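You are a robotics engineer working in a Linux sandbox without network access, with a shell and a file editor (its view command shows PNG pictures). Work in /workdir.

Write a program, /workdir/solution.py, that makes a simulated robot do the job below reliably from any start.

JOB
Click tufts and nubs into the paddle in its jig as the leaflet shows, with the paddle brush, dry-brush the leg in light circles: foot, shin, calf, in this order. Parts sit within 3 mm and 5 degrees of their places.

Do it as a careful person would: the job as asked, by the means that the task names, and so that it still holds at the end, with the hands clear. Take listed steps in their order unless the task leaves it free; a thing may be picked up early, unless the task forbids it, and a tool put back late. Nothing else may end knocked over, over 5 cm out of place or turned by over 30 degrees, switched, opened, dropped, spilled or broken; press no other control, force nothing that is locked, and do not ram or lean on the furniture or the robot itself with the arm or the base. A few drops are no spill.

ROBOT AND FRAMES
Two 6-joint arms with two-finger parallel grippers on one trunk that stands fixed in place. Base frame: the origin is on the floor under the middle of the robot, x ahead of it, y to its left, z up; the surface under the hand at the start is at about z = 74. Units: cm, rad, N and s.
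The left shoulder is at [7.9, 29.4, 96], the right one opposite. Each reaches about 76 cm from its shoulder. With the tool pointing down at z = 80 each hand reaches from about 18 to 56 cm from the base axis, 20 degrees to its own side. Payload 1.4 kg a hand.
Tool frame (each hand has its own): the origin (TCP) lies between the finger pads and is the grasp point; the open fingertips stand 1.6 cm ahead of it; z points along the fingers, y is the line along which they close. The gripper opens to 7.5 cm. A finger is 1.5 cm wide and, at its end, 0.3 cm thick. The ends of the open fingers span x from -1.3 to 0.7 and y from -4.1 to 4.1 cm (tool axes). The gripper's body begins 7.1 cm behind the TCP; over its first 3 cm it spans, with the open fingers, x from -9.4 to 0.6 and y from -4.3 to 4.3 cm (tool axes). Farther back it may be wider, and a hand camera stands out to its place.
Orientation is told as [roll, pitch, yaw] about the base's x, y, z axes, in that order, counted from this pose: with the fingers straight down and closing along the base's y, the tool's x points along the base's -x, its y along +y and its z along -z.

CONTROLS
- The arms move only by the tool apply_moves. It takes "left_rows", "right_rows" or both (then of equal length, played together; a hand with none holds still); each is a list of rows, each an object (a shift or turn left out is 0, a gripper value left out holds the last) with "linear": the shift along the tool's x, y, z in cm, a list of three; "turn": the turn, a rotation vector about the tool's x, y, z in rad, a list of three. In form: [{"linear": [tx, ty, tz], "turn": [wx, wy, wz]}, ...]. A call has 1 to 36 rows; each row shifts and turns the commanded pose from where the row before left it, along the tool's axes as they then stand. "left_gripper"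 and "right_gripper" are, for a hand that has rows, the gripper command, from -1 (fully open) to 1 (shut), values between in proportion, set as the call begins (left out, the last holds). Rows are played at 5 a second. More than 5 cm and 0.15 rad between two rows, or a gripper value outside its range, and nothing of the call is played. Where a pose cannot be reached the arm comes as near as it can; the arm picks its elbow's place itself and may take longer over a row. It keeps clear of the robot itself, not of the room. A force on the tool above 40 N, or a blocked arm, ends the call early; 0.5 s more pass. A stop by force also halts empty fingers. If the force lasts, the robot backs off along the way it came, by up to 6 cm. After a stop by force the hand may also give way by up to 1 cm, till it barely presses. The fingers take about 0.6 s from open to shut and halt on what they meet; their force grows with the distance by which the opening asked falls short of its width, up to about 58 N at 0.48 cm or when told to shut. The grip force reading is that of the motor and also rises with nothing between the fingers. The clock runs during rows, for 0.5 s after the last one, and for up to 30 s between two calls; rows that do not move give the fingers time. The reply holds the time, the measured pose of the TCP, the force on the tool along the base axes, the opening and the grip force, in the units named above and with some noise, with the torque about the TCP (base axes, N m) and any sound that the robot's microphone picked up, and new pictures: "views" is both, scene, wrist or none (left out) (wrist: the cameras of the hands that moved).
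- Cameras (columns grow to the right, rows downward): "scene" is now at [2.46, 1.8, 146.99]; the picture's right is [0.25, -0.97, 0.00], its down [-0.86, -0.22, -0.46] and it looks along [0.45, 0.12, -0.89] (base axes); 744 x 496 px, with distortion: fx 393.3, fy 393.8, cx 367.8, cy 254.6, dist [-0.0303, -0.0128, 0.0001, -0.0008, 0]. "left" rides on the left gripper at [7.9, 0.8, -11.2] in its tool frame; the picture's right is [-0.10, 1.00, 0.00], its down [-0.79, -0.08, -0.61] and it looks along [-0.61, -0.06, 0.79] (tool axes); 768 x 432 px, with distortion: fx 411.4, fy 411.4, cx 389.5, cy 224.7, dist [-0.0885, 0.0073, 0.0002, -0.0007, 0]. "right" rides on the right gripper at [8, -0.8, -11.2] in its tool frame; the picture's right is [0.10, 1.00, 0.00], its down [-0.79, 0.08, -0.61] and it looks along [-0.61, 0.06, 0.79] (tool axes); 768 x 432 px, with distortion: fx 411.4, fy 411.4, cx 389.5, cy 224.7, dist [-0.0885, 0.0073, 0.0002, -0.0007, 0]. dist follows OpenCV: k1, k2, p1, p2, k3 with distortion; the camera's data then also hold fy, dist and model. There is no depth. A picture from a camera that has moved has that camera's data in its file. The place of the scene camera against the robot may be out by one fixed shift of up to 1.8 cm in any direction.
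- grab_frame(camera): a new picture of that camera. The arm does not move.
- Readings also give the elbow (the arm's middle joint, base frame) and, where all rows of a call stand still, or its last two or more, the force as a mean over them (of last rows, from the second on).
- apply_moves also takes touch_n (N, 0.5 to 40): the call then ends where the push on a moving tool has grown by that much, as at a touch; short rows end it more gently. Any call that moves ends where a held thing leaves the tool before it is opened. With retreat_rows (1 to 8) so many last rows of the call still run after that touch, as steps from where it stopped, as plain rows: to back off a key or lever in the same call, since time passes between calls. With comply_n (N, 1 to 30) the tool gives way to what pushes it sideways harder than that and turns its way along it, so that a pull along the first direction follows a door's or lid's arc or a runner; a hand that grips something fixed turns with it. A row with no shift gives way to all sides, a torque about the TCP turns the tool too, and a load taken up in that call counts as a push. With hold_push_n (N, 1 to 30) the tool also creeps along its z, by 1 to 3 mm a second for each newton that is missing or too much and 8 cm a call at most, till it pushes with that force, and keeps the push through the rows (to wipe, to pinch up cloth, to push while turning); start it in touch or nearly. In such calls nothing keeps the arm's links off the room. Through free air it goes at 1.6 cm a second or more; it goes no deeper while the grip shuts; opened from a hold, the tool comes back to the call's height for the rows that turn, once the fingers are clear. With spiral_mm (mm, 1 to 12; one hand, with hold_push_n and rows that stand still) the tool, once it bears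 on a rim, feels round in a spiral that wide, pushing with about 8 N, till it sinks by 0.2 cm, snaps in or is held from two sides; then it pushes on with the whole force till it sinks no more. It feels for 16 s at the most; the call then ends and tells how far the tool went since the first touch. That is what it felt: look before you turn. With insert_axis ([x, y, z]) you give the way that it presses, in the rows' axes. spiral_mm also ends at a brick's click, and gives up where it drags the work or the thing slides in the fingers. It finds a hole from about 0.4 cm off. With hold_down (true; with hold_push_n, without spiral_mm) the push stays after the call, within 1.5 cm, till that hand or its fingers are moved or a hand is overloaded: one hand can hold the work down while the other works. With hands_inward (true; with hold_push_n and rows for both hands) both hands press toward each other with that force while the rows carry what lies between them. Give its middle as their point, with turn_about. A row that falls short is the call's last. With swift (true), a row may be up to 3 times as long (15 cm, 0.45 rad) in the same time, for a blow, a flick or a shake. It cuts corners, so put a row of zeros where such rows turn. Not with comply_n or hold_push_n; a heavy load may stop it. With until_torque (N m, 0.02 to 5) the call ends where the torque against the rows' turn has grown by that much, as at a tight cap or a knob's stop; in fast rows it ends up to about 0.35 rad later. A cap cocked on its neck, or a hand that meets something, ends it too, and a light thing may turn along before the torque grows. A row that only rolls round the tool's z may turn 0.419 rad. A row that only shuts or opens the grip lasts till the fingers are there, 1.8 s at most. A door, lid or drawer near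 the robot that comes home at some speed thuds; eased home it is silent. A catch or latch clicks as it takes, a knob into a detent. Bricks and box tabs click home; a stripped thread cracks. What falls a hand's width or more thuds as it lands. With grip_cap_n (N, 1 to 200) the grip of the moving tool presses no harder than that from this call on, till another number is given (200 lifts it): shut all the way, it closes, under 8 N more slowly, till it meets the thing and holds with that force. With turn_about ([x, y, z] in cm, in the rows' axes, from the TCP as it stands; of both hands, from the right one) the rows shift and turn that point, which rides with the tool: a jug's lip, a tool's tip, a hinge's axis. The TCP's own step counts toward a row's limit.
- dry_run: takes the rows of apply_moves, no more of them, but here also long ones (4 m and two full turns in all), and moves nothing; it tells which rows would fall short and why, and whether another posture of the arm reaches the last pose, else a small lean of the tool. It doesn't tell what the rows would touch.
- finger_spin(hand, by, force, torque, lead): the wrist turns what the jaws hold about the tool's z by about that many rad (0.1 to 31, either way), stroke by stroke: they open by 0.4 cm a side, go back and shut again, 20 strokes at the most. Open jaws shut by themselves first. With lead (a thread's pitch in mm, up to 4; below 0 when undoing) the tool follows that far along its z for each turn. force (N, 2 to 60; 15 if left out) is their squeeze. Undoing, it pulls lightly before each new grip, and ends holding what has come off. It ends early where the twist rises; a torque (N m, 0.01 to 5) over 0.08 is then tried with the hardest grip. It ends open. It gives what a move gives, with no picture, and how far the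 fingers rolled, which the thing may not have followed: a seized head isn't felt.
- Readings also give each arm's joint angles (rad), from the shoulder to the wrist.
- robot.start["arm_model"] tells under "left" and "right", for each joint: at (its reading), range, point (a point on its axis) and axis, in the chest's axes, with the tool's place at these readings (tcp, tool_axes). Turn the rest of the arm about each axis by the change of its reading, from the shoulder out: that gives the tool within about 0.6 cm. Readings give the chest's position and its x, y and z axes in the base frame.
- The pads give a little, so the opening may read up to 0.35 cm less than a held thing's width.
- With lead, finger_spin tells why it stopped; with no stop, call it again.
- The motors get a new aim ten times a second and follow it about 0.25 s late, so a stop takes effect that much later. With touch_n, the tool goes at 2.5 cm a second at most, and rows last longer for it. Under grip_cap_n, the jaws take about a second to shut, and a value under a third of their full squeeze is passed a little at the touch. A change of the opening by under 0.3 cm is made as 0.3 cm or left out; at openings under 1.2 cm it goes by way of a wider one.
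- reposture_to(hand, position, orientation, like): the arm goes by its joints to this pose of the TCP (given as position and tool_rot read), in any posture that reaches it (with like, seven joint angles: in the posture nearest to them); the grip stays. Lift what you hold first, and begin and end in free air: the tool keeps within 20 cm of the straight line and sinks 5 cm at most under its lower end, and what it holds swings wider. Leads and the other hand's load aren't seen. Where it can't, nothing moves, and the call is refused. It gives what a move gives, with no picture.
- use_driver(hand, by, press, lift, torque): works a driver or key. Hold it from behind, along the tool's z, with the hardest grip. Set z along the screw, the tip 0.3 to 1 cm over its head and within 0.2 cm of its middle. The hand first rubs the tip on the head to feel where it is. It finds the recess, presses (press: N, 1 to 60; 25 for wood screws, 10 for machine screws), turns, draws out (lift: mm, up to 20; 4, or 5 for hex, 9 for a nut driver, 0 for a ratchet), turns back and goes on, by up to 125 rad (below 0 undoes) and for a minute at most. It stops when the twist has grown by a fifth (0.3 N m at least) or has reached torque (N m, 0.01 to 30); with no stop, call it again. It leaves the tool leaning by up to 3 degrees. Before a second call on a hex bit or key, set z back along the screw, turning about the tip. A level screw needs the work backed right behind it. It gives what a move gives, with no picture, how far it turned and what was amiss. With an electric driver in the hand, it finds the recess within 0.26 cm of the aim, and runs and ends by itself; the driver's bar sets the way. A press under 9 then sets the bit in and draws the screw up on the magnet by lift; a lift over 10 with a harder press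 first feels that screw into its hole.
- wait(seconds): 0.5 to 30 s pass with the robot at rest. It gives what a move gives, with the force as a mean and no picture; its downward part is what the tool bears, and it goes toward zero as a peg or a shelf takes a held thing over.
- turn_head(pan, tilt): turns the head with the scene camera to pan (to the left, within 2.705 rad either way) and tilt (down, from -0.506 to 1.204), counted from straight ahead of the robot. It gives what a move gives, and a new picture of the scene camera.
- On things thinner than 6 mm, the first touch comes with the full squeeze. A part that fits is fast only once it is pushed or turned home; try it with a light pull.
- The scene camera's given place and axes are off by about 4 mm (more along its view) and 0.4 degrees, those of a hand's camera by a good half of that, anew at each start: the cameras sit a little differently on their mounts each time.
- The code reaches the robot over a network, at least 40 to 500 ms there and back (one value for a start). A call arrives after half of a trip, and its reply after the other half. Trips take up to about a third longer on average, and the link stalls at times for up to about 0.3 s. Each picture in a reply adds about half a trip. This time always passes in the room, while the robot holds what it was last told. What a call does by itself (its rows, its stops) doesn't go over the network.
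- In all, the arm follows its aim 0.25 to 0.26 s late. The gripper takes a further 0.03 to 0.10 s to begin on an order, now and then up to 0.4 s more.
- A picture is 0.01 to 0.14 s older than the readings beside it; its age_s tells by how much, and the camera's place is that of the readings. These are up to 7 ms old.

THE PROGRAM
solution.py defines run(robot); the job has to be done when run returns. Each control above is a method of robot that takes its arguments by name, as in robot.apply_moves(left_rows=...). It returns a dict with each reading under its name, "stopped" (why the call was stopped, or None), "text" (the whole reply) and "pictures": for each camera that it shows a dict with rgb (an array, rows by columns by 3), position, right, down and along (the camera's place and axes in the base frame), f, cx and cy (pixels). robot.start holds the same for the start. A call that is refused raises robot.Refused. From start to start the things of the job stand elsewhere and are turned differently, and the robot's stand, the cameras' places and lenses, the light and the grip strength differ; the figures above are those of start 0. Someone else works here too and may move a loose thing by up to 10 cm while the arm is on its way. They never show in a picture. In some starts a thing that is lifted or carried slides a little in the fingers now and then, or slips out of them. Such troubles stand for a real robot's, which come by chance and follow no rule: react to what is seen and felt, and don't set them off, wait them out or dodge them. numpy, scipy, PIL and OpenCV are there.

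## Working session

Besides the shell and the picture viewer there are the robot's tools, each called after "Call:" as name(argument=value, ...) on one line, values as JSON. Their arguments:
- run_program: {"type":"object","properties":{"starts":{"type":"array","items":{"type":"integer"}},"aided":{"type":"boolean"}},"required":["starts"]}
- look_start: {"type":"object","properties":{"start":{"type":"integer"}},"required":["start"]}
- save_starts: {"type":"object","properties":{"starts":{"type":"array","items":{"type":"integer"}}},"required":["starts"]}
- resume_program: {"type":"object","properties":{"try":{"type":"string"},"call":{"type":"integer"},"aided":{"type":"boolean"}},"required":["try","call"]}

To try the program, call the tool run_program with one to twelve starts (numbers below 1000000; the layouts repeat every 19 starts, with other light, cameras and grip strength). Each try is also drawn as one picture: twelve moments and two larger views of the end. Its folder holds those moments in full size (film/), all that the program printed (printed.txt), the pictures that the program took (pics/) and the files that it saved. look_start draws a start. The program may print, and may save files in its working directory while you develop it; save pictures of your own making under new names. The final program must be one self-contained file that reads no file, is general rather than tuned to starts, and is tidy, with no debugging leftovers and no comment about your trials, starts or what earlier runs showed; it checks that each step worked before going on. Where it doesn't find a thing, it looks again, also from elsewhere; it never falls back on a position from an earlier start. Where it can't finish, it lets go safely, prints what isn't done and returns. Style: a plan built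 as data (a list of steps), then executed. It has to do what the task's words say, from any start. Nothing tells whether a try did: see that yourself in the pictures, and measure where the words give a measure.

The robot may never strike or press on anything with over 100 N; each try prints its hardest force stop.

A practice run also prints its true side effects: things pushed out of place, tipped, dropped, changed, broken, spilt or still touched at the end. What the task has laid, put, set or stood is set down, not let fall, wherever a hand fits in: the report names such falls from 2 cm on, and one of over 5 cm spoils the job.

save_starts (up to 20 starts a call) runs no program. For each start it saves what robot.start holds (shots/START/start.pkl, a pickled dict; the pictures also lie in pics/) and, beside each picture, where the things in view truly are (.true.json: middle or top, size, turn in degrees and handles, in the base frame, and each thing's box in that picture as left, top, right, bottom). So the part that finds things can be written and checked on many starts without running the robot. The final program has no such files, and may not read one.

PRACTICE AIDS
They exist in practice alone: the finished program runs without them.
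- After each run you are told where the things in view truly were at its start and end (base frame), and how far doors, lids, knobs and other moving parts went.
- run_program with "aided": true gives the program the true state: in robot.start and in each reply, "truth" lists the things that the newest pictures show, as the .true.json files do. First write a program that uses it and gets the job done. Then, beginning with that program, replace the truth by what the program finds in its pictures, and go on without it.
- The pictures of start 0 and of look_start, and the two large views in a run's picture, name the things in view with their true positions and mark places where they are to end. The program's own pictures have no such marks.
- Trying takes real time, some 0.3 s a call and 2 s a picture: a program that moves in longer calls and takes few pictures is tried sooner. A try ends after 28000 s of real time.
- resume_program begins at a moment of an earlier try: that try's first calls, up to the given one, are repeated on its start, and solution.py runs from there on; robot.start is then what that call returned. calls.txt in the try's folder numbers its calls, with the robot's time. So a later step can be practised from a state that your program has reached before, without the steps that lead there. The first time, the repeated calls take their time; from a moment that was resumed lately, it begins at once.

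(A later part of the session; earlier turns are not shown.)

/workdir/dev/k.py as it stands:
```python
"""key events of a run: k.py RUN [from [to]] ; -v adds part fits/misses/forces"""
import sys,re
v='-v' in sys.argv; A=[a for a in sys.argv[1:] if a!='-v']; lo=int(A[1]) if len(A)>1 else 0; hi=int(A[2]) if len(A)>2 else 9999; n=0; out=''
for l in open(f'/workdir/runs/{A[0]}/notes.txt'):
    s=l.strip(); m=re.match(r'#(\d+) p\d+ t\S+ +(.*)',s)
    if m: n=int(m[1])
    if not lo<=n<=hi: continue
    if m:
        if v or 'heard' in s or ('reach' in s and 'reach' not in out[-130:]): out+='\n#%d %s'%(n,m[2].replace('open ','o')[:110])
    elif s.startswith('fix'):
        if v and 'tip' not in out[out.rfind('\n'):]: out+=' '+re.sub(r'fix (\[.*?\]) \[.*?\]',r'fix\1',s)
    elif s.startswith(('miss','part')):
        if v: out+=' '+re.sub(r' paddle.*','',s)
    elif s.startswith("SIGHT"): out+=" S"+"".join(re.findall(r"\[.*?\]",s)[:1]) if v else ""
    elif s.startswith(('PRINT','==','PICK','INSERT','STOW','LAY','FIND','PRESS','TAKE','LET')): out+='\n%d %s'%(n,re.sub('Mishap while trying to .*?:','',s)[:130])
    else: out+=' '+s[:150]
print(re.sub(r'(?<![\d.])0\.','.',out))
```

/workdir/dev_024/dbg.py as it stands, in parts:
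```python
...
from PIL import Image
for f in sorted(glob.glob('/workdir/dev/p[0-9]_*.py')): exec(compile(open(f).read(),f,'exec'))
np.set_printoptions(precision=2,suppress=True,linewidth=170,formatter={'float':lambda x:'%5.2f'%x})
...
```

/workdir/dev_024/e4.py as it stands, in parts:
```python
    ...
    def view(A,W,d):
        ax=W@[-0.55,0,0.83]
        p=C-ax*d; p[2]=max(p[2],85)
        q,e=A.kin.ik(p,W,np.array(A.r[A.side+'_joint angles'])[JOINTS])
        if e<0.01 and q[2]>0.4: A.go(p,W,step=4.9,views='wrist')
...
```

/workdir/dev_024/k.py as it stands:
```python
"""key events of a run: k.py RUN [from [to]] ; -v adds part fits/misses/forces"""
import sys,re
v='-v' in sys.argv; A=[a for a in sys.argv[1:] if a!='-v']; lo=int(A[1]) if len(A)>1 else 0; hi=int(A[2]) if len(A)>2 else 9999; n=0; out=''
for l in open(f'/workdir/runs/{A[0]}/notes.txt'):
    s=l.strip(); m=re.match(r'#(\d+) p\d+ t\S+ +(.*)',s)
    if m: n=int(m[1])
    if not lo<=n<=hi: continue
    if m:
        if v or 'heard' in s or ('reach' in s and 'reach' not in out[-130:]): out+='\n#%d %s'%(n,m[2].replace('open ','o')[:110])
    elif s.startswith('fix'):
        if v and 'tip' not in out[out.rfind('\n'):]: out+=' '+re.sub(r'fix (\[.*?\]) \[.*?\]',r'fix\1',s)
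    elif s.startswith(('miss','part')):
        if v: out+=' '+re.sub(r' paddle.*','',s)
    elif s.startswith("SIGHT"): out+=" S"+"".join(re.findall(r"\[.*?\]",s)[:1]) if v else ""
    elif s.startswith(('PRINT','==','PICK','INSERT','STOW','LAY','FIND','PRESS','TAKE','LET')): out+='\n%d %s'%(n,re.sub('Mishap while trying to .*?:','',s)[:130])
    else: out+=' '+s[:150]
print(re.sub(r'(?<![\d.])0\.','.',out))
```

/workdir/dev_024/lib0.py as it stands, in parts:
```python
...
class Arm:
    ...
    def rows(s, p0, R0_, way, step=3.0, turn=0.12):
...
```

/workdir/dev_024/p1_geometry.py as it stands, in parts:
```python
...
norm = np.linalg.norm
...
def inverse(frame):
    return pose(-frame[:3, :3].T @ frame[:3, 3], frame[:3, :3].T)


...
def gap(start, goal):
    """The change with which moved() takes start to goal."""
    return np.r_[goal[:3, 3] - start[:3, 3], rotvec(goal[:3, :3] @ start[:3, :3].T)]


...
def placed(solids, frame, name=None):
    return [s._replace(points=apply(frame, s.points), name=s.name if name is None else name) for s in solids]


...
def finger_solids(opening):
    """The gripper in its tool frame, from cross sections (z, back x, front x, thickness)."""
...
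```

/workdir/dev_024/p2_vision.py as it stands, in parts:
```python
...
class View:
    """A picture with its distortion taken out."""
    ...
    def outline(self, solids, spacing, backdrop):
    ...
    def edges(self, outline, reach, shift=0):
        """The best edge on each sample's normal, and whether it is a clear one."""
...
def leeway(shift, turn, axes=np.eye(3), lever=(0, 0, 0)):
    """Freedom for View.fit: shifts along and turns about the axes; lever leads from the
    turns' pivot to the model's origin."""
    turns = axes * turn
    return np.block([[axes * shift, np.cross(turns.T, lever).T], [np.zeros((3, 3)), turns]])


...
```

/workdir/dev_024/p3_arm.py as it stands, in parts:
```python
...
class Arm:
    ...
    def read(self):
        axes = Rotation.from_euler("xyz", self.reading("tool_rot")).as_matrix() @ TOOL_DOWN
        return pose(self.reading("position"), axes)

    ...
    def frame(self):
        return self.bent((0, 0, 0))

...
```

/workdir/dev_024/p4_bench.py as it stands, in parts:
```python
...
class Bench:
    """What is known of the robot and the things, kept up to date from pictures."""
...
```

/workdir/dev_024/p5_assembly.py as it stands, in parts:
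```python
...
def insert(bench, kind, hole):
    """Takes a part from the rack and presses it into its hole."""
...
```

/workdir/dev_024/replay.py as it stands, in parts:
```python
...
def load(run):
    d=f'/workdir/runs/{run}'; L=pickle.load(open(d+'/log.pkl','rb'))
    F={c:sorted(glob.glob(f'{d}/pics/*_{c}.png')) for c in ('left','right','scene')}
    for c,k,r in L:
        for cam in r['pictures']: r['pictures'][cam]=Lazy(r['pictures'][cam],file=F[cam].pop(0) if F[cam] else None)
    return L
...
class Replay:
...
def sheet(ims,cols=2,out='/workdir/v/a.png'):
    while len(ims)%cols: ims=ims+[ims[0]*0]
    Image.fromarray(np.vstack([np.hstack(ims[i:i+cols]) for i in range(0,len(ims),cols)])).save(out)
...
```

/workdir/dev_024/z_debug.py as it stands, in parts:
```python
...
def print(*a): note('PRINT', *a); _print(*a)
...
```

```bash
cd /workdir; python3 dev/k.py 024_start113 0 45 -v | cut -c1-200 | head -150; python3 dev/replay.py 2 1.6 200,20,600,280 024_start113:11,12,24,25
```

```text
0 == find the board
#1 L9 o7.49 F[-1.9, -1.7, -1.2]
#2 R9 o7.49 F[-2.0, .9, -1.3]
#3 turn_head
3 == find the leg
#4 turn_head
4 == check the right hand against the board
#5 R12 o7.49 F[-3.9, -2.4, -1.2] fix[-.31 -.60 -.21] tip [-10.04 -26.39 89.73] sup .87
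#6 R3 o7.49 F[-2.2, -2.0, -.1] fix[.05 .01 -.03] tip [-7.02 -24.38 87.05] sup .92
6 == check the left hand against the board
#7 R11 o7.49 F[-1.3, 1.4, -1.6]
#8 L13 o7.49 F[-3.3, 3.4, -.2] fix[-.23 .04 -1.10] tip [-9.49 -8.16 88.87] sup .93
#9 L3 o7.49 F[-3.9, 2.6, -.2] fix[-.01 -.06 .03] tip [-6.53 -10.15 86.92] sup .93
9 == click a nub part into the middle far hole
9 PICK left nub [-14.30 -22.50 75.90] [-.00 .28 1.40]
#10 L10 o3.01 F[-.3, .5, 1.8] fix[-.08 .15 -.18] tip [-14.26 -22.19 79.76] sup .8 part nub 1.0 [.00 -.00 .00 .00 .00 .00] miss [.01 -.39 -2.43]
#11 L5 o3.01 F[.0, 1.0, 1.1] fix[.23 .12 .01] tip [-14.09 -22.44 77.27] sup .76 miss [-.15 -.14 .06]
#12 L2 o.00 F[-.5, 1.0, .9] fix[-.06 -.01 -.01] tip [-14.32 -22.54 77.24] sup .74
12 PRINT  the fingers missed the part. RECOVER
#13 L1 o.99 F[-.9, 1.5, 1.2]
#14 L6 o.99 F[.1, -.2, -2.6]
#15 L14 o.99 F[-1.8, -.8, -2.5]
#16 R1 o7.49 F[-1.3, 1.4, -1.2]
#17 turn_head
17 == click a nub part into the middle far hole
17 FIND_PART
#18 turn_head S[-15.07 -23.89 77.40]
#19 R13 o7.49 F[-3.1, -2.1, -.8] fix[.02 -.24 .04] tip [-18.98 -27.51 84.15] sup .83 S[-15.07 -24.15 77.40] S[-15.43 -24.48 77.90]
#20 R8 o7.49 F[-3.4, -.7, -.7] fix[.05 .16 .00] tip [-15.49 -28.69 83.85] sup .78 FOUND [-14.77 -23.95 77.41] [-.19 -.98 .01]
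20 PICK left nub [-14.52 -22.68 77.40] [-.76 .10 1.40 .20]
#21 R17 o7.49 F[-1.8, 1.6, -2.2]
#22 L23 o.99 F[-3.6, 4.7, .1] fix[-.64 .11 -.27] tip [-15.24 -24.37 84.09] sup .81
#23 L5 o3.01 F[-.8, -.2, 2.0] fix[-.13 .01 .07] tip [-14.85 -24.09 79.62] sup .76 part nub 1.0 [.06 .20 .00 -.00 .00 -.00] miss [.07 .05 -2.59]
#24 L5 o3.01 F[-.3, .9, 2.4] fix[.08 .05 .03] tip [-14.82 -24.05 77.06] sup .85 miss [.04 .01 -.04]
#25 L2 o.00 F[-1.2, 2.2, 4.7] fix[.03 .03 .02] tip [-14.83 -23.94 77.18] sup .7
25 PRINT  the fingers missed the part. RECOVER
#26 L1 o1.02 F[1.3, -2.2, 3.1]
#27 L6 o.99 F[.4, .0, -1.4]
#28 L20 o.99 F[-2.5, -1.2, -1.6]
#29 R1 o7.49 F[-1.4, .2, -.4]
#30 turn_head
30 == click a nub part into the middle far hole
30 FIND_PART
#31 turn_head S[-14.49 -23.80 77.40]
#32 R13 o7.49 F[-3.2, -2.0, .3] fix[-.02 -.18 .00] tip [-18.47 -27.43 83.93] sup .83 S[-14.47 -24.26 77.40] S[-14.83 -24.59 77.90]
#33 R8 o7.49 F[-3.4, -.1, -.2] fix[.05 .13 -.03] tip [-14.95 -28.58 83.77] sup .79 FOUND [-14.14 -24.12 77.41] [-.25 -.97 .01]
33 PICK left nub [-13.81 -22.87 77.40] [-.82 .30 1.40 .20]
#34 R17 o7.49 F[-1.6, 2.4, -1.6]
#35 L24 o.99 F[-3.8, 5.0, -.9] fix[.01 -.08 .08] tip [-13.66 -24.68 84.23] sup .81
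#36 L5 o3.01 F[.0, .0, 1.3] fix[-.17 -.05 .04] tip [-14.08 -24.22 79.73] sup .76 part nub 1.0 [.07 .24 .00 .00 -.00 .00] miss [-.06 .05 -2.59]
#37 L5 o3.01 F[-2.3, 2.4, 1.3] fix[.19 .10 .03] tip [-14.16 -24.11 77.19] sup .87 miss [.02 -.06 -.05]
#38 L2 o.00 F[.9, -.2, 2.9] fix[.05 .04 -.01] tip [-14.03 -24.02 77.22] sup .7
38 PRINT  the fingers missed the part. RECOVER
#39 L1 o.99 F[-3.3, 5.0, 1.0]
#40 L6 o.99 F[1.0, -.7, -1.9]
#41 L20 o.99 F[-2.2, -1.6, -.4]
#42 R1 o7.49 F[-.8, -.1, -.7]
#43 turn_head
43 == click a nub part into the middle far hole
43 FIND_PART
#44 turn_head S[-14.60 -24.20 77.40]
#45 R13 o7.49 F[-1.1, -.8, .9] fix[-.03 -.17 .05] tip [-18.54 -27.81 84.06] sup .82 S[-14.43 -24.34 77.40] S[-14.79 -24.67 77.90]
Mishap while trying to click a nub part into the middle far hole: the fingers missed the part.
Mishap while trying to click a nub part into the middle far hole: the fingers missed the part.
```

View /workdir/v/a.png

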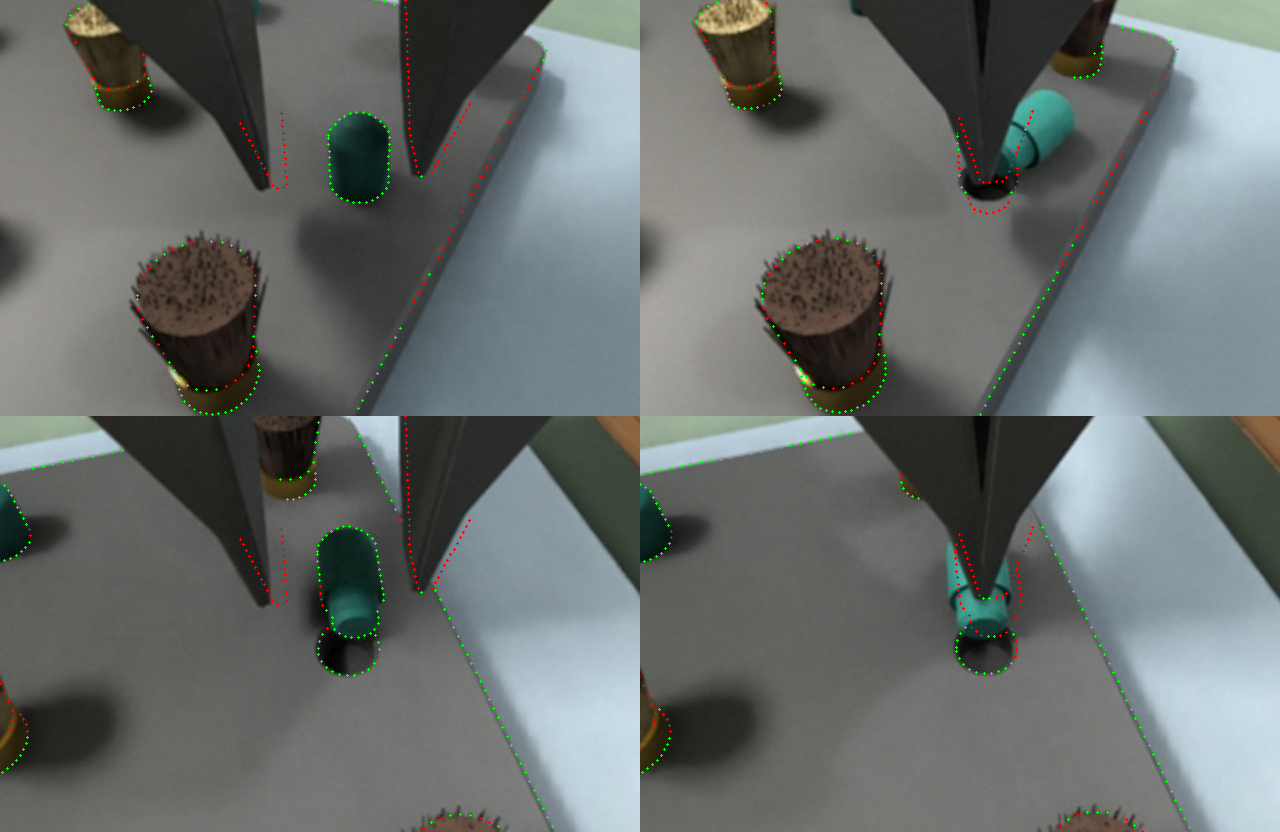

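```bash
cd /workdir; cat dev/replay.py; cat dev/smoke.py; cat dev/t30.py; ls runs/024_start113 runs/024_start113/pics | head -20; ls shots | wc -l
```

```text
"""load(run) -> log with pictures; replay(run, upto) -> (namespace, bench) state just after call #upto was processed (old code of that run)."""
import pickle, glob, json, numpy as np, sys, time
from PIL import Image
class Lazy(dict):
    def __missing__(s,k):
        if k!='rgb': raise KeyError(k)
        return np.array(Image.open(s['file']).convert('RGB'))
def load(run):
    d=f'/workdir/runs/{run}'; L=pickle.load(open(d+'/log.pkl','rb'))
    F={c:sorted(glob.glob(f'{d}/pics/*_{c}.png')) for c in ('left','right','scene')}
    for c,k,r in L:
        for cam in r['pictures']: r['pictures'][cam]=Lazy(r['pictures'][cam],file=F[cam].pop(0) if F[cam] else None)
    return L
class Stop(BaseException): pass
class Replay:
    class Refused(Exception): pass
    def __init__(s,L,upto,hook=None): s.L,s.i,s.upto,s.start,s.hook=L,0,upto,L[0][2],hook
    def __getattr__(s,n):
        def f(**k):
            if s.hook: s.hook(s.i)
            if s.i>=min(s.upto,len(s.L)-1): raise Stop
            s.i+=1; return s.L[s.i][2]
        return f
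def replay(run,upto=9999,code=None,hook=None):
    G={}; exec(compile(open(code or f'/workdir/runs/{run}/solution.py').read(),code or f'/workdir/runs/{run}/solution.py','exec'),G)
    R=Replay(load(run),upto,hook and (lambda i:hook(i,G)))
    try: G['run'](R); hook and hook(R.i,G)
    except Stop: pass
    return G,G['_B'][0]
def draw(G,b,solids=None,s=2,crop=(140,0,640,300)):
    import cv2
    v=b.view; scene=G['placed'](solids or sum(b.layers(),[]),G['inverse'](b.viewer.camera))
    o=v.outline(scene,4,'board'); t,c=v.edges(o,2)
    im=cv2.resize(v.rgb,None,fx=s,fy=s,interpolation=cv2.INTER_CUBIC)
    for p,q,k in zip(o.pixels,t,c):
        cv2.circle(im,tuple(np.round((p+.5)*s-.5).astype(int).tolist()),1,(0,255,0) if k and np.linalg.norm(p-q)<1.5 else (255,0,0),-1)
    return im[int(crop[1]*s):int(crop[3]*s),int(crop[0]*s):int(crop[2]*s)][::-1,::-1]
def sheet(ims,cols=2,out='/workdir/v/a.png'):
    while len(ims)%cols: ims=ims+[ims[0]*0]
    Image.fromarray(np.vstack([np.hstack(ims[i:i+cols]) for i in range(0,len(ims),cols)])).save(out)
if __name__=='__main__':   # replay.py cols scale crop|full run:call,call ...
    cols,sc=int(sys.argv[1]),float(sys.argv[2]); crop=(0,0,768,432) if sys.argv[3]=='full' else tuple(map(int,sys.argv[3].split(','))); ims=[]
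    for a in sys.argv[4:]:
        run,c=a.split(':'); c=list(map(int,c.split(',')))
        replay(run,max(c),hook=lambda i,G: i in c and ims.append(draw(G,G['_B'][0],None,sc,crop)))
    sheet(ims,cols)
"""smoke.py RUN:upto ... : replays old logs through the current solution.py"""
import sys; sys.path.insert(0,'/workdir/dev')
from replay import *
for a in sys.argv[1:]:
    r,u=a.split(':'); t=time.time(); G,b=replay(r,int(u),'/workdir/solution.py')
    print(r,round(time.time()-t),[l.strip()[:70] for l in G['_OUT'] if not l.startswith('  ') or 'FOUND' in l][-7:])
import sys; sys.path.insert(0,'dev')
from replay import *
import cv2
run=sys.argv[1]; calls=list(map(int,sys.argv[2].split(',')))
L=load(run); ims=[]
for c in calls:
    for cam,p in L[c][2]['pictures'].items():
        im=p['rgb']
        if cam!='scene': im=im[::-1,::-1]
        ims.append(cv2.resize(im,(640,360) if cam!='scene' else (640,360)))
sheet(ims,2)
runs/024_start113:
calls.txt
film
film.png
log.pkl
notes.txt
pics
printed.txt
solution.py

runs/024_start113/pics:
000_left.json
000_left.png
000_right.json
000_right.png
000_scene.json
000_scene.png
003_scene.json
003_scene.png
004_scene.json
19
```

```bash
cd /workdir; cat > dev/t34.py <<'EOF'
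import sys; sys.path.insert(0,'dev')
from replay import *
import cv2, os
G={}; exec(''.join(open(f).read() for f in sorted(glob.glob('dev/p[0-9]_*.py'))),G); globals().update({k:v for k,v in G.items() if k not in('run',)})
np.set_printoptions(precision=2,suppress=True)
seen=set(); ims=[]
for d in sorted(glob.glob('runs/*_start*'))[::-1]:
    s=d.split('start')[1]
    if s in seen or not os.path.exists(d+'/log.pkl'): continue
    try: L=load(d[5:])
    except Exception as e: continue
    if L[0][2]['clock']>0: continue
    seen.add(s)
    R=Replay(L,0); b=Bench(R); out=[]
    for arm in b.arms:
        v=b.link.view(arm.side)
        fit=v.fit(finger_solids(arm.opening), inverse(arm.eye), leeway(0.17, 0.001), 12, backdrop="plate")
        out+=[arm.side[0],round(fit.support,2),fit.samples,gap(arm.eye,inverse(fit.frame))[:3]]
        if s in sys.argv[1:]:
            o=v.outline(placed(finger_solids(arm.opening),fit.frame),4,'plate'); t,c=v.edges(o,2)
            im=cv2.resize(v.rgb,None,fx=2,fy=2,interpolation=cv2.INTER_CUBIC)
            for p,q,k in zip(o.pixels,t,c): cv2.circle(im,tuple(np.round((p+.5)*2-.5).astype(int).tolist()),1,(0,255,0) if k and np.linalg.norm(p-q)<1.5 else (255,0,0),-1)
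            ims.append(im[200:700,300:1300][::-1,::-1])
    print(s,*out)
if ims: sheet(ims,2)
EOF
python3 dev/t34.py 113 116
```

```text
123 l 0.89 96 [-0.18  0.08  0.21] r 0.88 94 [ 0.09  0.15 -0.1 ]
122 l 0.96 91 [ 0.42 -0.07 -0.18] r 0.89 97 [0.02 0.04 0.22]
121 l 0.98 93 [ 0.21 -0.3  -0.23] r 0.93 92 [-0.02  0.24 -0.25]
120 l 0.8 92 [ 0.22  0.14 -0.19] r 0.96 95 [-0.17 -0.04  0.12]
119 l 0.98 94 [-0.    0.07 -0.07] r 0.68 95 [-0.12 -0.03  0.13]
118 l 0.99 94 [-0.04 -0.03 -0.09] r 0.88 93 [0.08 0.07 0.01]
117 l 0.94 90 [ 0.12 -0.01 -0.32] r 0.91 91 [ 0.17  0.09 -0.24]
116 l 0.95 92 [ 0.21  0.16 -0.06] r 0.96 94 [-0.12 -0.17  0.22]
115 l 0.95 96 [-0.15  0.14  0.27] r 0.97 93 [-0.07  0.07 -0.12]
114 l 0.98 90 [ 0.34 -0.21 -0.34] r 0.88 92 [ 0.25 -0.19 -0.12]
113 l 0.63 92 [ 0.06  0.33 -0.45] r 0.96 93 [ 0.16  0.13 -0.14]
112 l 0.97 94 [-0.09 -0.02 -0.06] r 0.97 91 [ 0.31  0.16 -0.07]
3 l 0.92 93 [-0.01  0.01 -0.16] r 0.96 93 [ 0.05 -0.03 -0.12]
16 l 0.93 89 [ 0.27  0.05 -0.54] r 0.97 90 [-0.02 -0.16 -0.25]
14 l 0.98 92 [ 0.01 -0.21 -0.01] r 0.98 93 [-0.02  0.14 -0.08]
10 l 0.92 92 [ 0.18 -0.24 -0.25] r 0.98 95 [ 0.06 -0.15  0.27]
0 l 0.98 96 [-0.11 -0.08  0.16] r 0.97 93 [ 0.24  0.05 -0.05]
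7 l 0.99 95 [-0.08  0.1   0.26] r 0.95 94 [-0.3   0.1   0.02]
8 l 0.89 94 [ 0.09  0.02 -0.04] r 0.88 92 [ 0.08 -0.06 -0.12]
2 l 0.9 94 [ 0.32 -0.06  0.18] r 1.0 97 [-0.18 -0.09  0.22]
1 l 0.89 97 [-0.44 -0.06  0.14] r 0.9 94 [-0.17  0.02  0.04]
111 l 0.78 92 [ 0.13  0.05 -0.25] r 0.9 96 [0.16 0.17 0.41]
110 l 0.91 92 [-0.12  0.03 -0.13] r 0.85 91 [ 0.16 -0.19 -0.2 ]
109 l 0.86 93 [ 0.12 -0.27  0.02] r 1.0 91 [ 0.26 -0.01 -0.34]
108 l 0.93 95 [-0.09  0.06  0.13] r 0.97 93 [ 0.23 -0.04 -0.12]
107 l 0.81 93 [-0.04  0.13 -0.14] r 0.93 91 [ 0.16 -0.12 -0.3 ]
106 l 0.95 91 [ 0.19  0.25 -0.15] r 0.94 94 [ 0.02 -0.03  0.04]
105 l 0.87 91 [ 0.13 -0.25 -0.27] r 0.97 95 [-0.21  0.04 -0.11]
104 l 0.89 93 [ 0.13  0.08 -0.05] r 0.94 95 [0.12 0.13 0.08]
103 l 0.95 97 [-0.18  0.05  0.43] r 0.86 92 [ 0.32  0.2  -0.16]
102 l 0.97 95 [-0.02 -0.03  0.07] r 0.83 90 [ 0.33  0.04 -0.39]
101 l 0.87 93 [-0.01 -0.12 -0.  ] r 0.96 96 [-0.07  0.13  0.08]
100 l 0.96 95 [ 0.1  -0.04 -0.1 ] r 0.61 93 [ 0.34 -0.05 -0.12]
15 l 0.97 94 [-0.11  0.05 -0.01] r 0.89 94 [0.1  0.12 0.14]
36 l 1.0 94 [-0.13 -0.07 -0.03] r 0.98 99 [-0.47 -0.12  0.55]
35 l 0.99 92 [ 0.27  0.1  -0.04] r 0.99 95 [0.23 0.01 0.16]
34 l 0.96 94 [ 0.08  0.01 -0.03] r 0.85 95 [-0.28  0.15  0.13]
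31 l 0.84 92 [ 0.19  0.13 -0.16] r 0.92 95 [-0.22 -0.04 -0.02]
29 l 0.95 98 [-0.32  0.17  0.46] r 0.96 95 [-0.12 -0.13  0.27]
21 l 0.92 93 [ 0.27  0.06 -0.1 ] r 0.99 93 [ 0.11 -0.06 -0.1 ]
4 l 1.0 94 [-0.03  0.18  0.11] r 0.77 90 [ 0.23  0.13 -0.2 ]
22 l 0.92 95 [-0.18  0.11  0.14] r 0.89 96 [-0.14  0.19  0.17]
17 l 1.0 94 [0.02 0.26 0.05] r 0.95 94 [-0.03 -0.14  0.01]
12 l 0.76 94 [ 0.04 -0.14  0.06] r 0.92 91 [ 0.28  0.03 -0.21]
```

View /workdir/v/a.png

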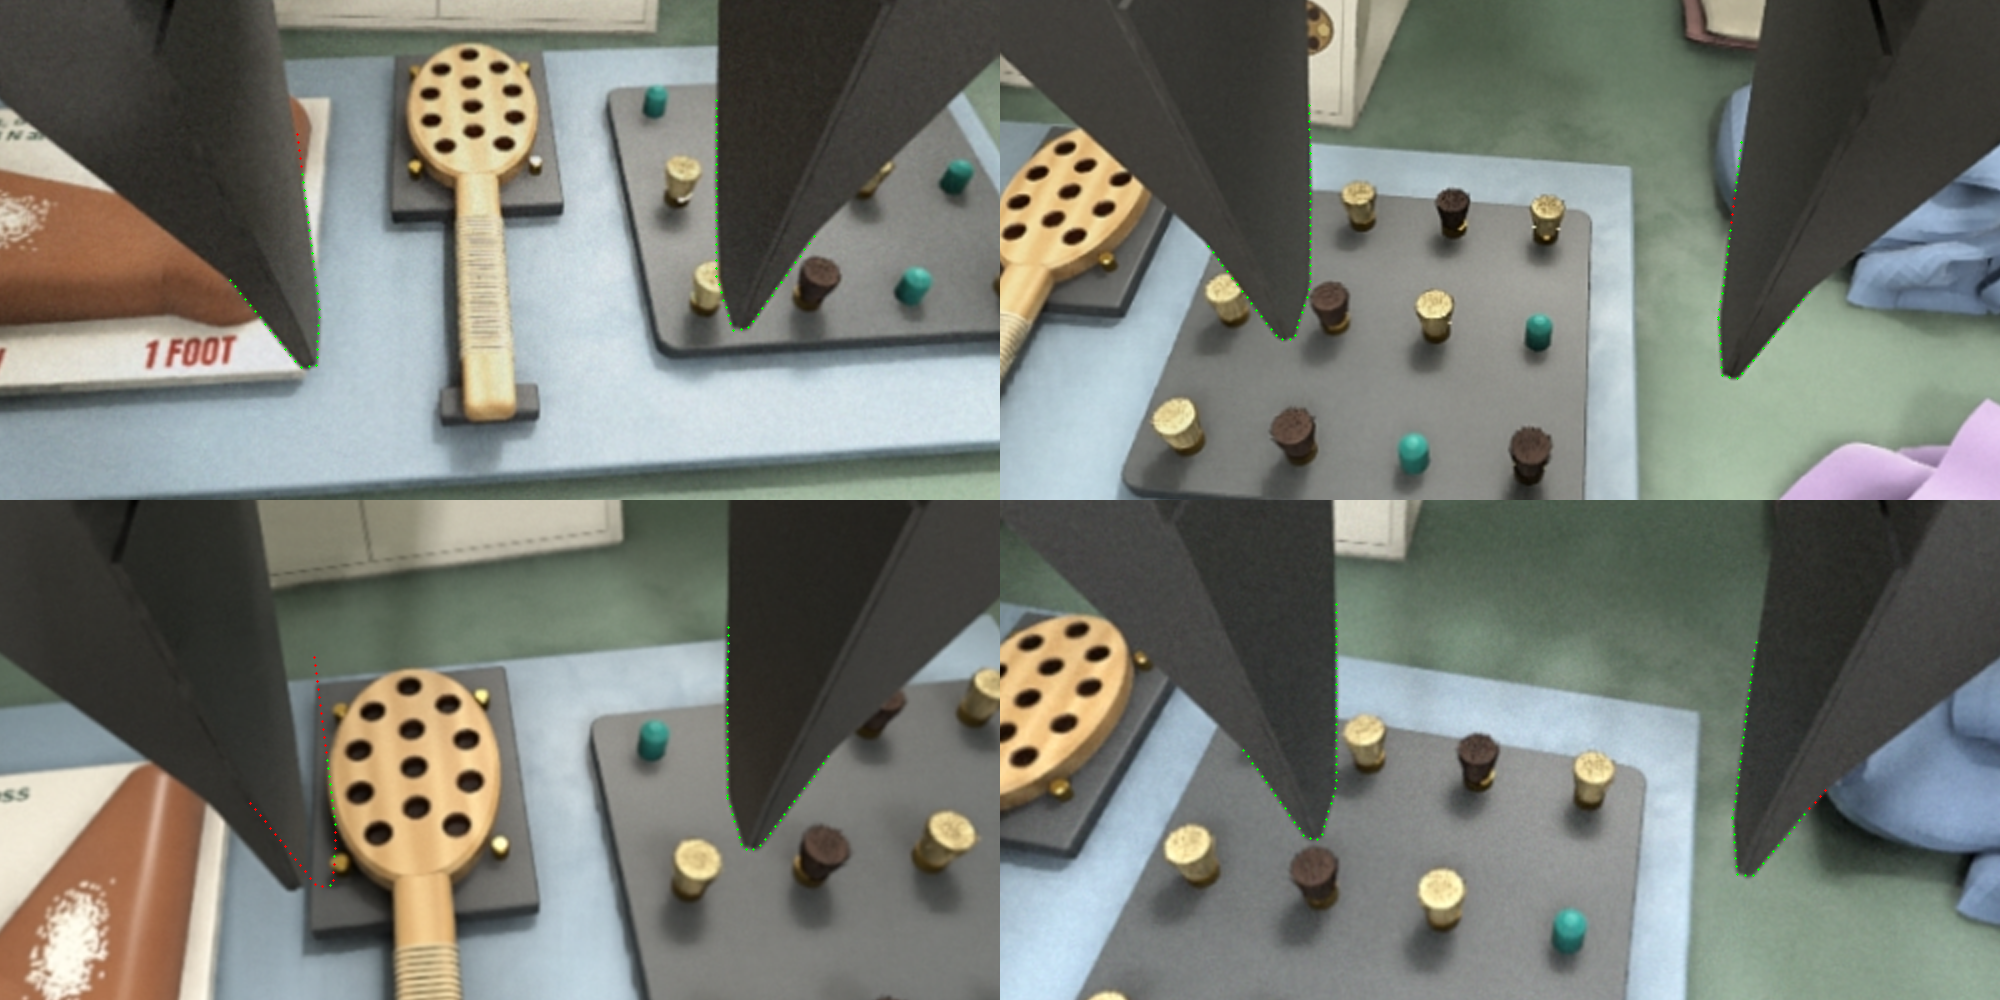

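```bash
cd /workdir; cat > dev/t35.py <<'EOF'
import sys; sys.path.insert(0,'dev')
from replay import *
import cv2, os
G={}; exec(''.join(open(f).read() for f in sorted(glob.glob('dev/p[0-9]_*.py'))),G); globals().update({k:v for k,v in G.items() if k not in('run',)})
np.set_printoptions(precision=2,suppress=True,formatter={'float':lambda x:'%5.2f'%x})
seen=set(); rows=[]
for d in sorted(glob.glob('runs/*_start*'))[::-1]:
    s=d.split('start')[1]
    if s in seen or not os.path.exists(d+'/log.pkl'): continue
    try: L=load(d[5:])
    except Exception as e: continue
    if L[0][2]['clock']>0: continue
    seen.add(s)
    R=Replay(L,0); b=Bench(R)
    for arm in b.arms:
        P=[r['pictures'][arm.side] for c,k,r in L[:14] if arm.side in r['pictures'] and r[arm.side+'_opening']>7.4][:3]
        if len(P)<3: continue
        def f(rgb):
            v=View({**P[0],'rgb':rgb}); fit=v.fit(finger_solids(arm.opening), inverse(arm.eye), leeway(0.17, 0.001), 12, backdrop="plate")
            return np.r_[fit.support,(fit.frame[:3,3]-inverse(arm.eye)[:3,3])]
        I=[p['rgb'] for p in P]
        r=[f(i) for i in I]+[f(np.mean(I,0)),f(np.max(I,0)),f(np.mean(I[:2],0))]
        rows.append(r)
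        if np.abs(np.array(r)[:,1:]-r[3][1:]).max()>0.09: print(s,arm.side[0],*r)
A=np.array(rows); print(len(A)); print('min sup',A[:,:,0].min(0),'mean',A[:,:,0].mean(0))
D=A[:,:,1:]-A[:,3:4,1:]; np.set_printoptions(formatter={'float':lambda x:'%6.3f'%x}); print(np.median(D,0)); print(D.std(0)); print(A[:,3,1:].mean(0),A[:,3,1:].std(0))
EOF
python3 dev/t35.py
```

```text
113 l [ 0.63 -0.32 -0.20  0.41] [ 0.91 -0.04 -0.08 -0.59] [ 0.90 -0.04 -0.08 -0.60] [ 0.99 -0.04 -0.07 -0.60] [ 1.00 -0.04 -0.08 -0.59] [ 0.99 -0.04 -0.07 -0.61]
36 r [ 0.98  0.16 -0.02 -0.71] [ 0.52 -0.03 -0.14  0.04] [ 0.55 -0.02 -0.13 -0.01] [ 0.53  0.03 -0.09 -0.23] [ 0.98  0.16 -0.02 -0.71] [ 0.52  0.06 -0.07 -0.35]
78
min sup [ 0.61  0.52  0.55  0.53  0.94  0.52] mean [ 0.92  0.91  0.93  0.98  0.99  0.96]
[[-0.000 -0.002 -0.001]
 [-0.000 -0.000  0.004]
 [ 0.000 -0.001  0.003]
 [ 0.000  0.000  0.000]
 [ 0.000 -0.006  0.006]
 [-0.000  0.000 -0.001]]
[[ 0.035  0.016  0.127]
 [ 0.007  0.007  0.030]
 [ 0.006  0.006  0.025]
 [ 0.000  0.000  0.000]
 [ 0.014  0.009  0.055]
 [ 0.003  0.003  0.013]]
[-0.006  0.015  0.047] [ 0.126  0.127  0.241]
```

```bash
cd /workdir; python3 dev/k.py 024_start116 84 150 -v | cut -c1-220
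```

```text
#84 L3 o3.42 F[-1.5, 1.9, -.7] fix[.09 .07 .10] tip [-14.03 -27.98 78.22] sup .78 miss [-.23 -.07 .04]
#85 L2 o1.63 F[-2.3, 3.9, -.6] fix[-.05 -.02 .04] tip [-14.09 -28.06 78.42] sup .73 part dark .92 [.06 -.11 .01 2.75 3.38 -.01]
85 INSERT 78.2 [2.53 -1.34 81.12] [-.03 .77]
#86 L21 o1.63 F[-.1, -.6, .4] fix[.15 -.71 .40] tip [3.34 -2.38 83.81] sup .61 part dark .92 [.00 -.02 .02 -.77 .31 .07] miss [.35 .61 -2.28]
#87 L5 o1.63 F[-1.3, .1, 2.1] fix[-.01 -.07 .07] tip [3.65 -1.83 81.81] sup .82 part dark .93 [-.00 -.01 .00 -.41 .15 .01] miss [-.00 .08 -1.84]
#88 L2 o1.62 F[.0, -1.4, 2.2] fix[.00 .01 -.02] tip [3.66 -1.70 81.10] sup .87 part dark .87 [-.01 -.01 -.01 -.38 .17 .04] miss [.05 -.05 -1.11]
#89 L6 o1.62 F[-.2, .0, 3.0] fix[.10 -.05 .03] tip [3.95 -1.77 80.12] sup .89 miss [-.15 .06 -.14]
#90 L13 o1.62 F[-8.0, 2.1, 18.6] heard: snap
#91 L4 o1.62 F[-1.6, -.4, -2.0]
#92 L1 o2.12 F[4.1, -2.9, -2.0]
#93 L6 o2.12 F[.4, -.4, -2.5]
93 == click a dark part into the first left hole
93 PICK left dark [-6.80 -17.00 75.90] [-.00 .55 1.80]
#94 L11 o3.42 F[-.7, .1, .9] fix[-.12 .41 -.24] tip [-7.09 -16.40 80.32] sup .8 part dark .91 [-.01 .00 .00 .00 .00 .00] miss [.34 -.66 -2.07]
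#95 L5 o3.42 F[-6.3, 6.7, .7] fix[.14 .08 .00] tip [-6.56 -16.90 78.35] sup .8 miss [-.20 -.16 -.09]
#96 L2 o3.42 F[.9, .2, 1.2] fix[.11 .14 -.09] tip [-6.66 -16.81 78.08] sup .79 miss [-.09 -.24 .17]
#97 L2 o3.42 F[.9, -1.0, 1.2] fix[.06 -.01 .07] tip [-6.61 -17.12 78.32] sup .81 miss [-.14 .07 -.07]
#98 L2 o1.62 F[-.1, .6, .6] fix[-.03 -.01 -.01] tip [-6.63 -17.11 78.29] sup .78 part dark .99 [.01 .02 .00 -.14 -.42 -.12]
98 INSERT 78.2 [3.56 2.15 81.23] [-.26 .53]
#99 L19 o1.62 F[-.3, .6, 1.0] fix[-.02 -.35 .18] tip [4.06 1.76 83.64] sup .56 part dark .83 [-.00 .02 -.02 .28 -.11 -.05] miss [.01 -.06 -2.07]
#100 L5 o1.62 F[-8.2, 2.9, -1.0] fix[.01 -.17 .15] tip [3.90 1.56 81.19] sup .62 part dark .79 [.01 .02 -.00 .46 -.28 -.06] miss [.04 .12 -1.27]
#101 L2 o1.62 F[-8.3, 3.6, -.1] fix[-.04 -.03 -.01] tip [3.92 1.53 81.16] sup .72 part dark .77 [.00 .00 .00 .18 -.08 -.06] miss [.07 .10 -1.26]
#102 L2 o1.62 F[-7.5, 2.2, -.4] fix[.01 -.01 .02] tip [4.04 1.49 81.03] sup .86 part dark .81 [-.00 .00 -.00 .14 -.03 -.06] miss [.08 .03 -1.14]
#103 L7 o1.61 F[3.3, -.4, 10.7] fix[-.02 .07 .02] tip [4.08 1.51 80.57] sup .89 miss [.03 .08 -.66]
#104 L3 o1.61 F[4.3, -.7, -.9] fix[-.02 -.10 -.21] tip [4.01 1.59 80.68] sup .9 part dark .63 [-.14 -.01 -.15 -.80 .68 -.08] miss [.30 .03 -.62]
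#105 L2 o1.61 F[-8.9, 2.5, .4] fix[.01 -.02 .16] tip [4.21 1.56 81.43] sup .91 part dark .57 [.04 -.02 .06 .17 -.07 -.04] miss [.07 .10 -1.43]
#106 L2 o1.61 F[-8.9, 3.0, .3] fix[-.02 .01 -.00] tip [4.22 1.81 81.05] sup .91 part dark .64 [-.02 .01 -.03 .00 .05 -.12] miss [.10 -.15 -1.03]
#107 L2 o1.61 F[4.0, -1.3, -.2] fix[.44 .10 .39] tip [4.27 1.81 81.21] sup .91 part dark .66 [-.00 -.00 .01 -.02 .08 -.13] miss [.05 -.13 -1.19]
#108 L6 o1.61 F[.0, .3, 12.7] fix[-.35 .23 -.21] tip [4.16 1.81 80.58] sup .91 miss [.18 -.12 -.56]
#109 L3 o1.60 F[-8.6, 3.5, .2] fix[.10 -.11 -.15] tip [4.72 1.54 80.96] sup .91 part dark .56 [-.10 .00 -.10 -.60 .52 -.08] miss [-.30 .15 -.83]
#110 L4 o1.60 F[8.6, -4.7, -.5] fix[-.14 .06 -.23] tip [4.37 1.54 80.91] sup .91 part dark .52 [-.02 .00 -.02 -.23 .19 -.09] miss [.06 .08 -.77]
#111 L3 o1.60 F[-8.8, 2.9, .0] fix[-.02 -.24 .20] tip [4.73 1.47 81.72] sup .92 part dark .6 [-.01 -.01 -.00 -.26 .19 .01] miss [-.34 .18 -1.56]
#112 L3 o1.60 F[8.3, -3.0, -.9] fix[.03 .03 -.10] tip [4.39 1.62 80.84] sup .91 part dark .55 [.01 .01 .01 .04 -.02 -.09] miss [.03 .01 -.69]
#113 L3 o1.60 F[-8.4, 3.2, -.5] fix[.04 .01 .12] tip [4.77 1.49 81.61] sup .91 part dark .61 [-.00 -.00 -.00 .05 -.05 .00] miss [-.40 .16 -1.45]
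#114 L3 o1.60 F[-2.2, 1.1, -1.4] fix[-.14 .01 -.24] tip [4.46 1.61 80.84] sup .91 part dark .55 [-.00 -.00 .00 -.13 .11 -.08] miss [-.04 .02 -.70]
#115 L3 o1.60 F[-1.7, 1.3, .1] fix[.07 -.03 .18] tip [4.79 1.48 81.54] sup .91 part dark .61 [-.00 -.00 -.00 .08 -.06 -.03] miss [-.42 .16 -1.39]
#116 L5 o1.60 F[2.5, -.8, 9.0] fix[-.01 .03 .06] tip [4.31 1.64 80.51] sup .91 miss [.09 -.00 -.36]
#117 L10 o1.60 F[-2.8, 1.2, 21.0]
#118 L12 o1.60 F[-3.1, .8, 21.2] heard: pop
#119 L16 o1.60 F[-2.8, 1.3, 21.4]
#120 L4 o1.60 F[6.0, -2.7, -.9]
#121 L1 o2.10 F[.8, .1, .1]
#122 L6 o2.10 F[.5, .4, -2.3]
122 PRESS_HOME
#123 L4 o7.46 F[8.0, -2.7, .4] fix[.60 .15 -.15] tip [-1.16 4.34 84.42] sup .65 part dark .4 [.03 .02 -.00 -.07 .09 -.02]
#124 L5 o.00 F[-7.3, 4.1, .0] fix[-.06 -.03 .09] tip [3.44 2.25 83.17] sup .86 miss [.51 -.34 -1.31]
#125 L5 o.00 F[-5.5, 3.2, .5] fix[.05 .05 -.03] tip [3.99 1.88 81.94] sup .85 miss [-.10 .02 -.37]
#126 L2 o.00 F[7.0, -1.9, -.1] fix[-.03 -.03 -.15] tip [3.89 1.90 81.31] sup .86 miss [-.02 -.00 -.54]
#127 L3 o.00 F[4.8, -2.1, .4]
#128 L10 o.00 F[1.3, .2, 1.3]
#129 L11 o.00 F[-2.1, 1.1, 3.9]
#130 L16 o.00 F[-5.2, 3.3, 8.8]
#131 L4 o.00 F[1.6, -.5, -1.6]
#132 L3 o.00 F[3.7, -1.2, -1.3]
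132 PRESS_HOME
#133 L3 o7.46 F[6.3, -3.2, -.2] fix[.07 -.12 .01] tip [-2.26 4.32 84.40] sup .8 part dark .43 [.04 -.04 .04 .12 -.07 -.05]
#134 L5 o.00 F[-7.2, 2.9, .3] fix[-.14 .03 .06] tip [3.34 2.12 83.25] sup .85 miss [.60 -.26 -1.39]
#135 L5 o.00 F[-7.4, 3.8, .7] fix[-.01 -.11 -.01] tip [4.01 1.84 81.78] sup .86 miss [-.05 .01 -.21]
#136 L2 o.00 F[3.3, -1.4, .6] fix[.01 .03 -.03] tip [3.78 1.89 81.74] sup .87 miss [-.08 .02 -.97]
#137 L4 o.00 F[.8, -.6, 1.5]
#138 L10 o.00 F[4.6, -3.2, 4.8]
#139 L11 o.00 F[2.7, -1.2, 10.4]
#140 L16 o.00 F[2.3, -.1, 12.7]
#141 L4 o.00 F[-.1, .8, -1.5]
#142 L3 o.00 F[-1.9, 1.9, .0]
142 PRESS_HOME
#143 L3 o7.50 F[6.4, -3.9, -.2] fix[.02 -.02 -.12] tip [-1.73 .93 84.43] sup .81 part dark .97 [-.02 .02 -.00 -.24 -.05 -.01]
#144 L5 o.00 F[.7, -.9, 1.4] fix[-.11 .07 .10] tip [3.74 -1.57 83.19] sup .77 miss [.57 -.30 -1.29]
#145 L5 o.00 F[-2.2, 1.4, .8] fix[.05 -.02 -.01] tip [4.44 -1.89 82.03] sup .81 miss [-.10 .03 -.43]
#146 L2 o.00 F[-2.0, 1.6, 1.4] fix[-.00 -.00 -.00] tip [4.43 -1.88 82.01] sup .81 miss [-.10 .03 -1.21]
#147 L4 o.00 F[1.5, -1.1, 8.9]
#148 L11 o.00 F[-5.4, 1.8, 23.5]
#149 L12 o.00 F[-5.1, 2.6, 27.6]
#150 L15 o.00 F[-5.0, 2.9, 27.7]
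```

```bash
cd /workdir; python3 dev/replay.py 3 2 230,60,530,290 024_start116:98,99,102,103,104,107,108,116,123
```

```text
(no output)
```

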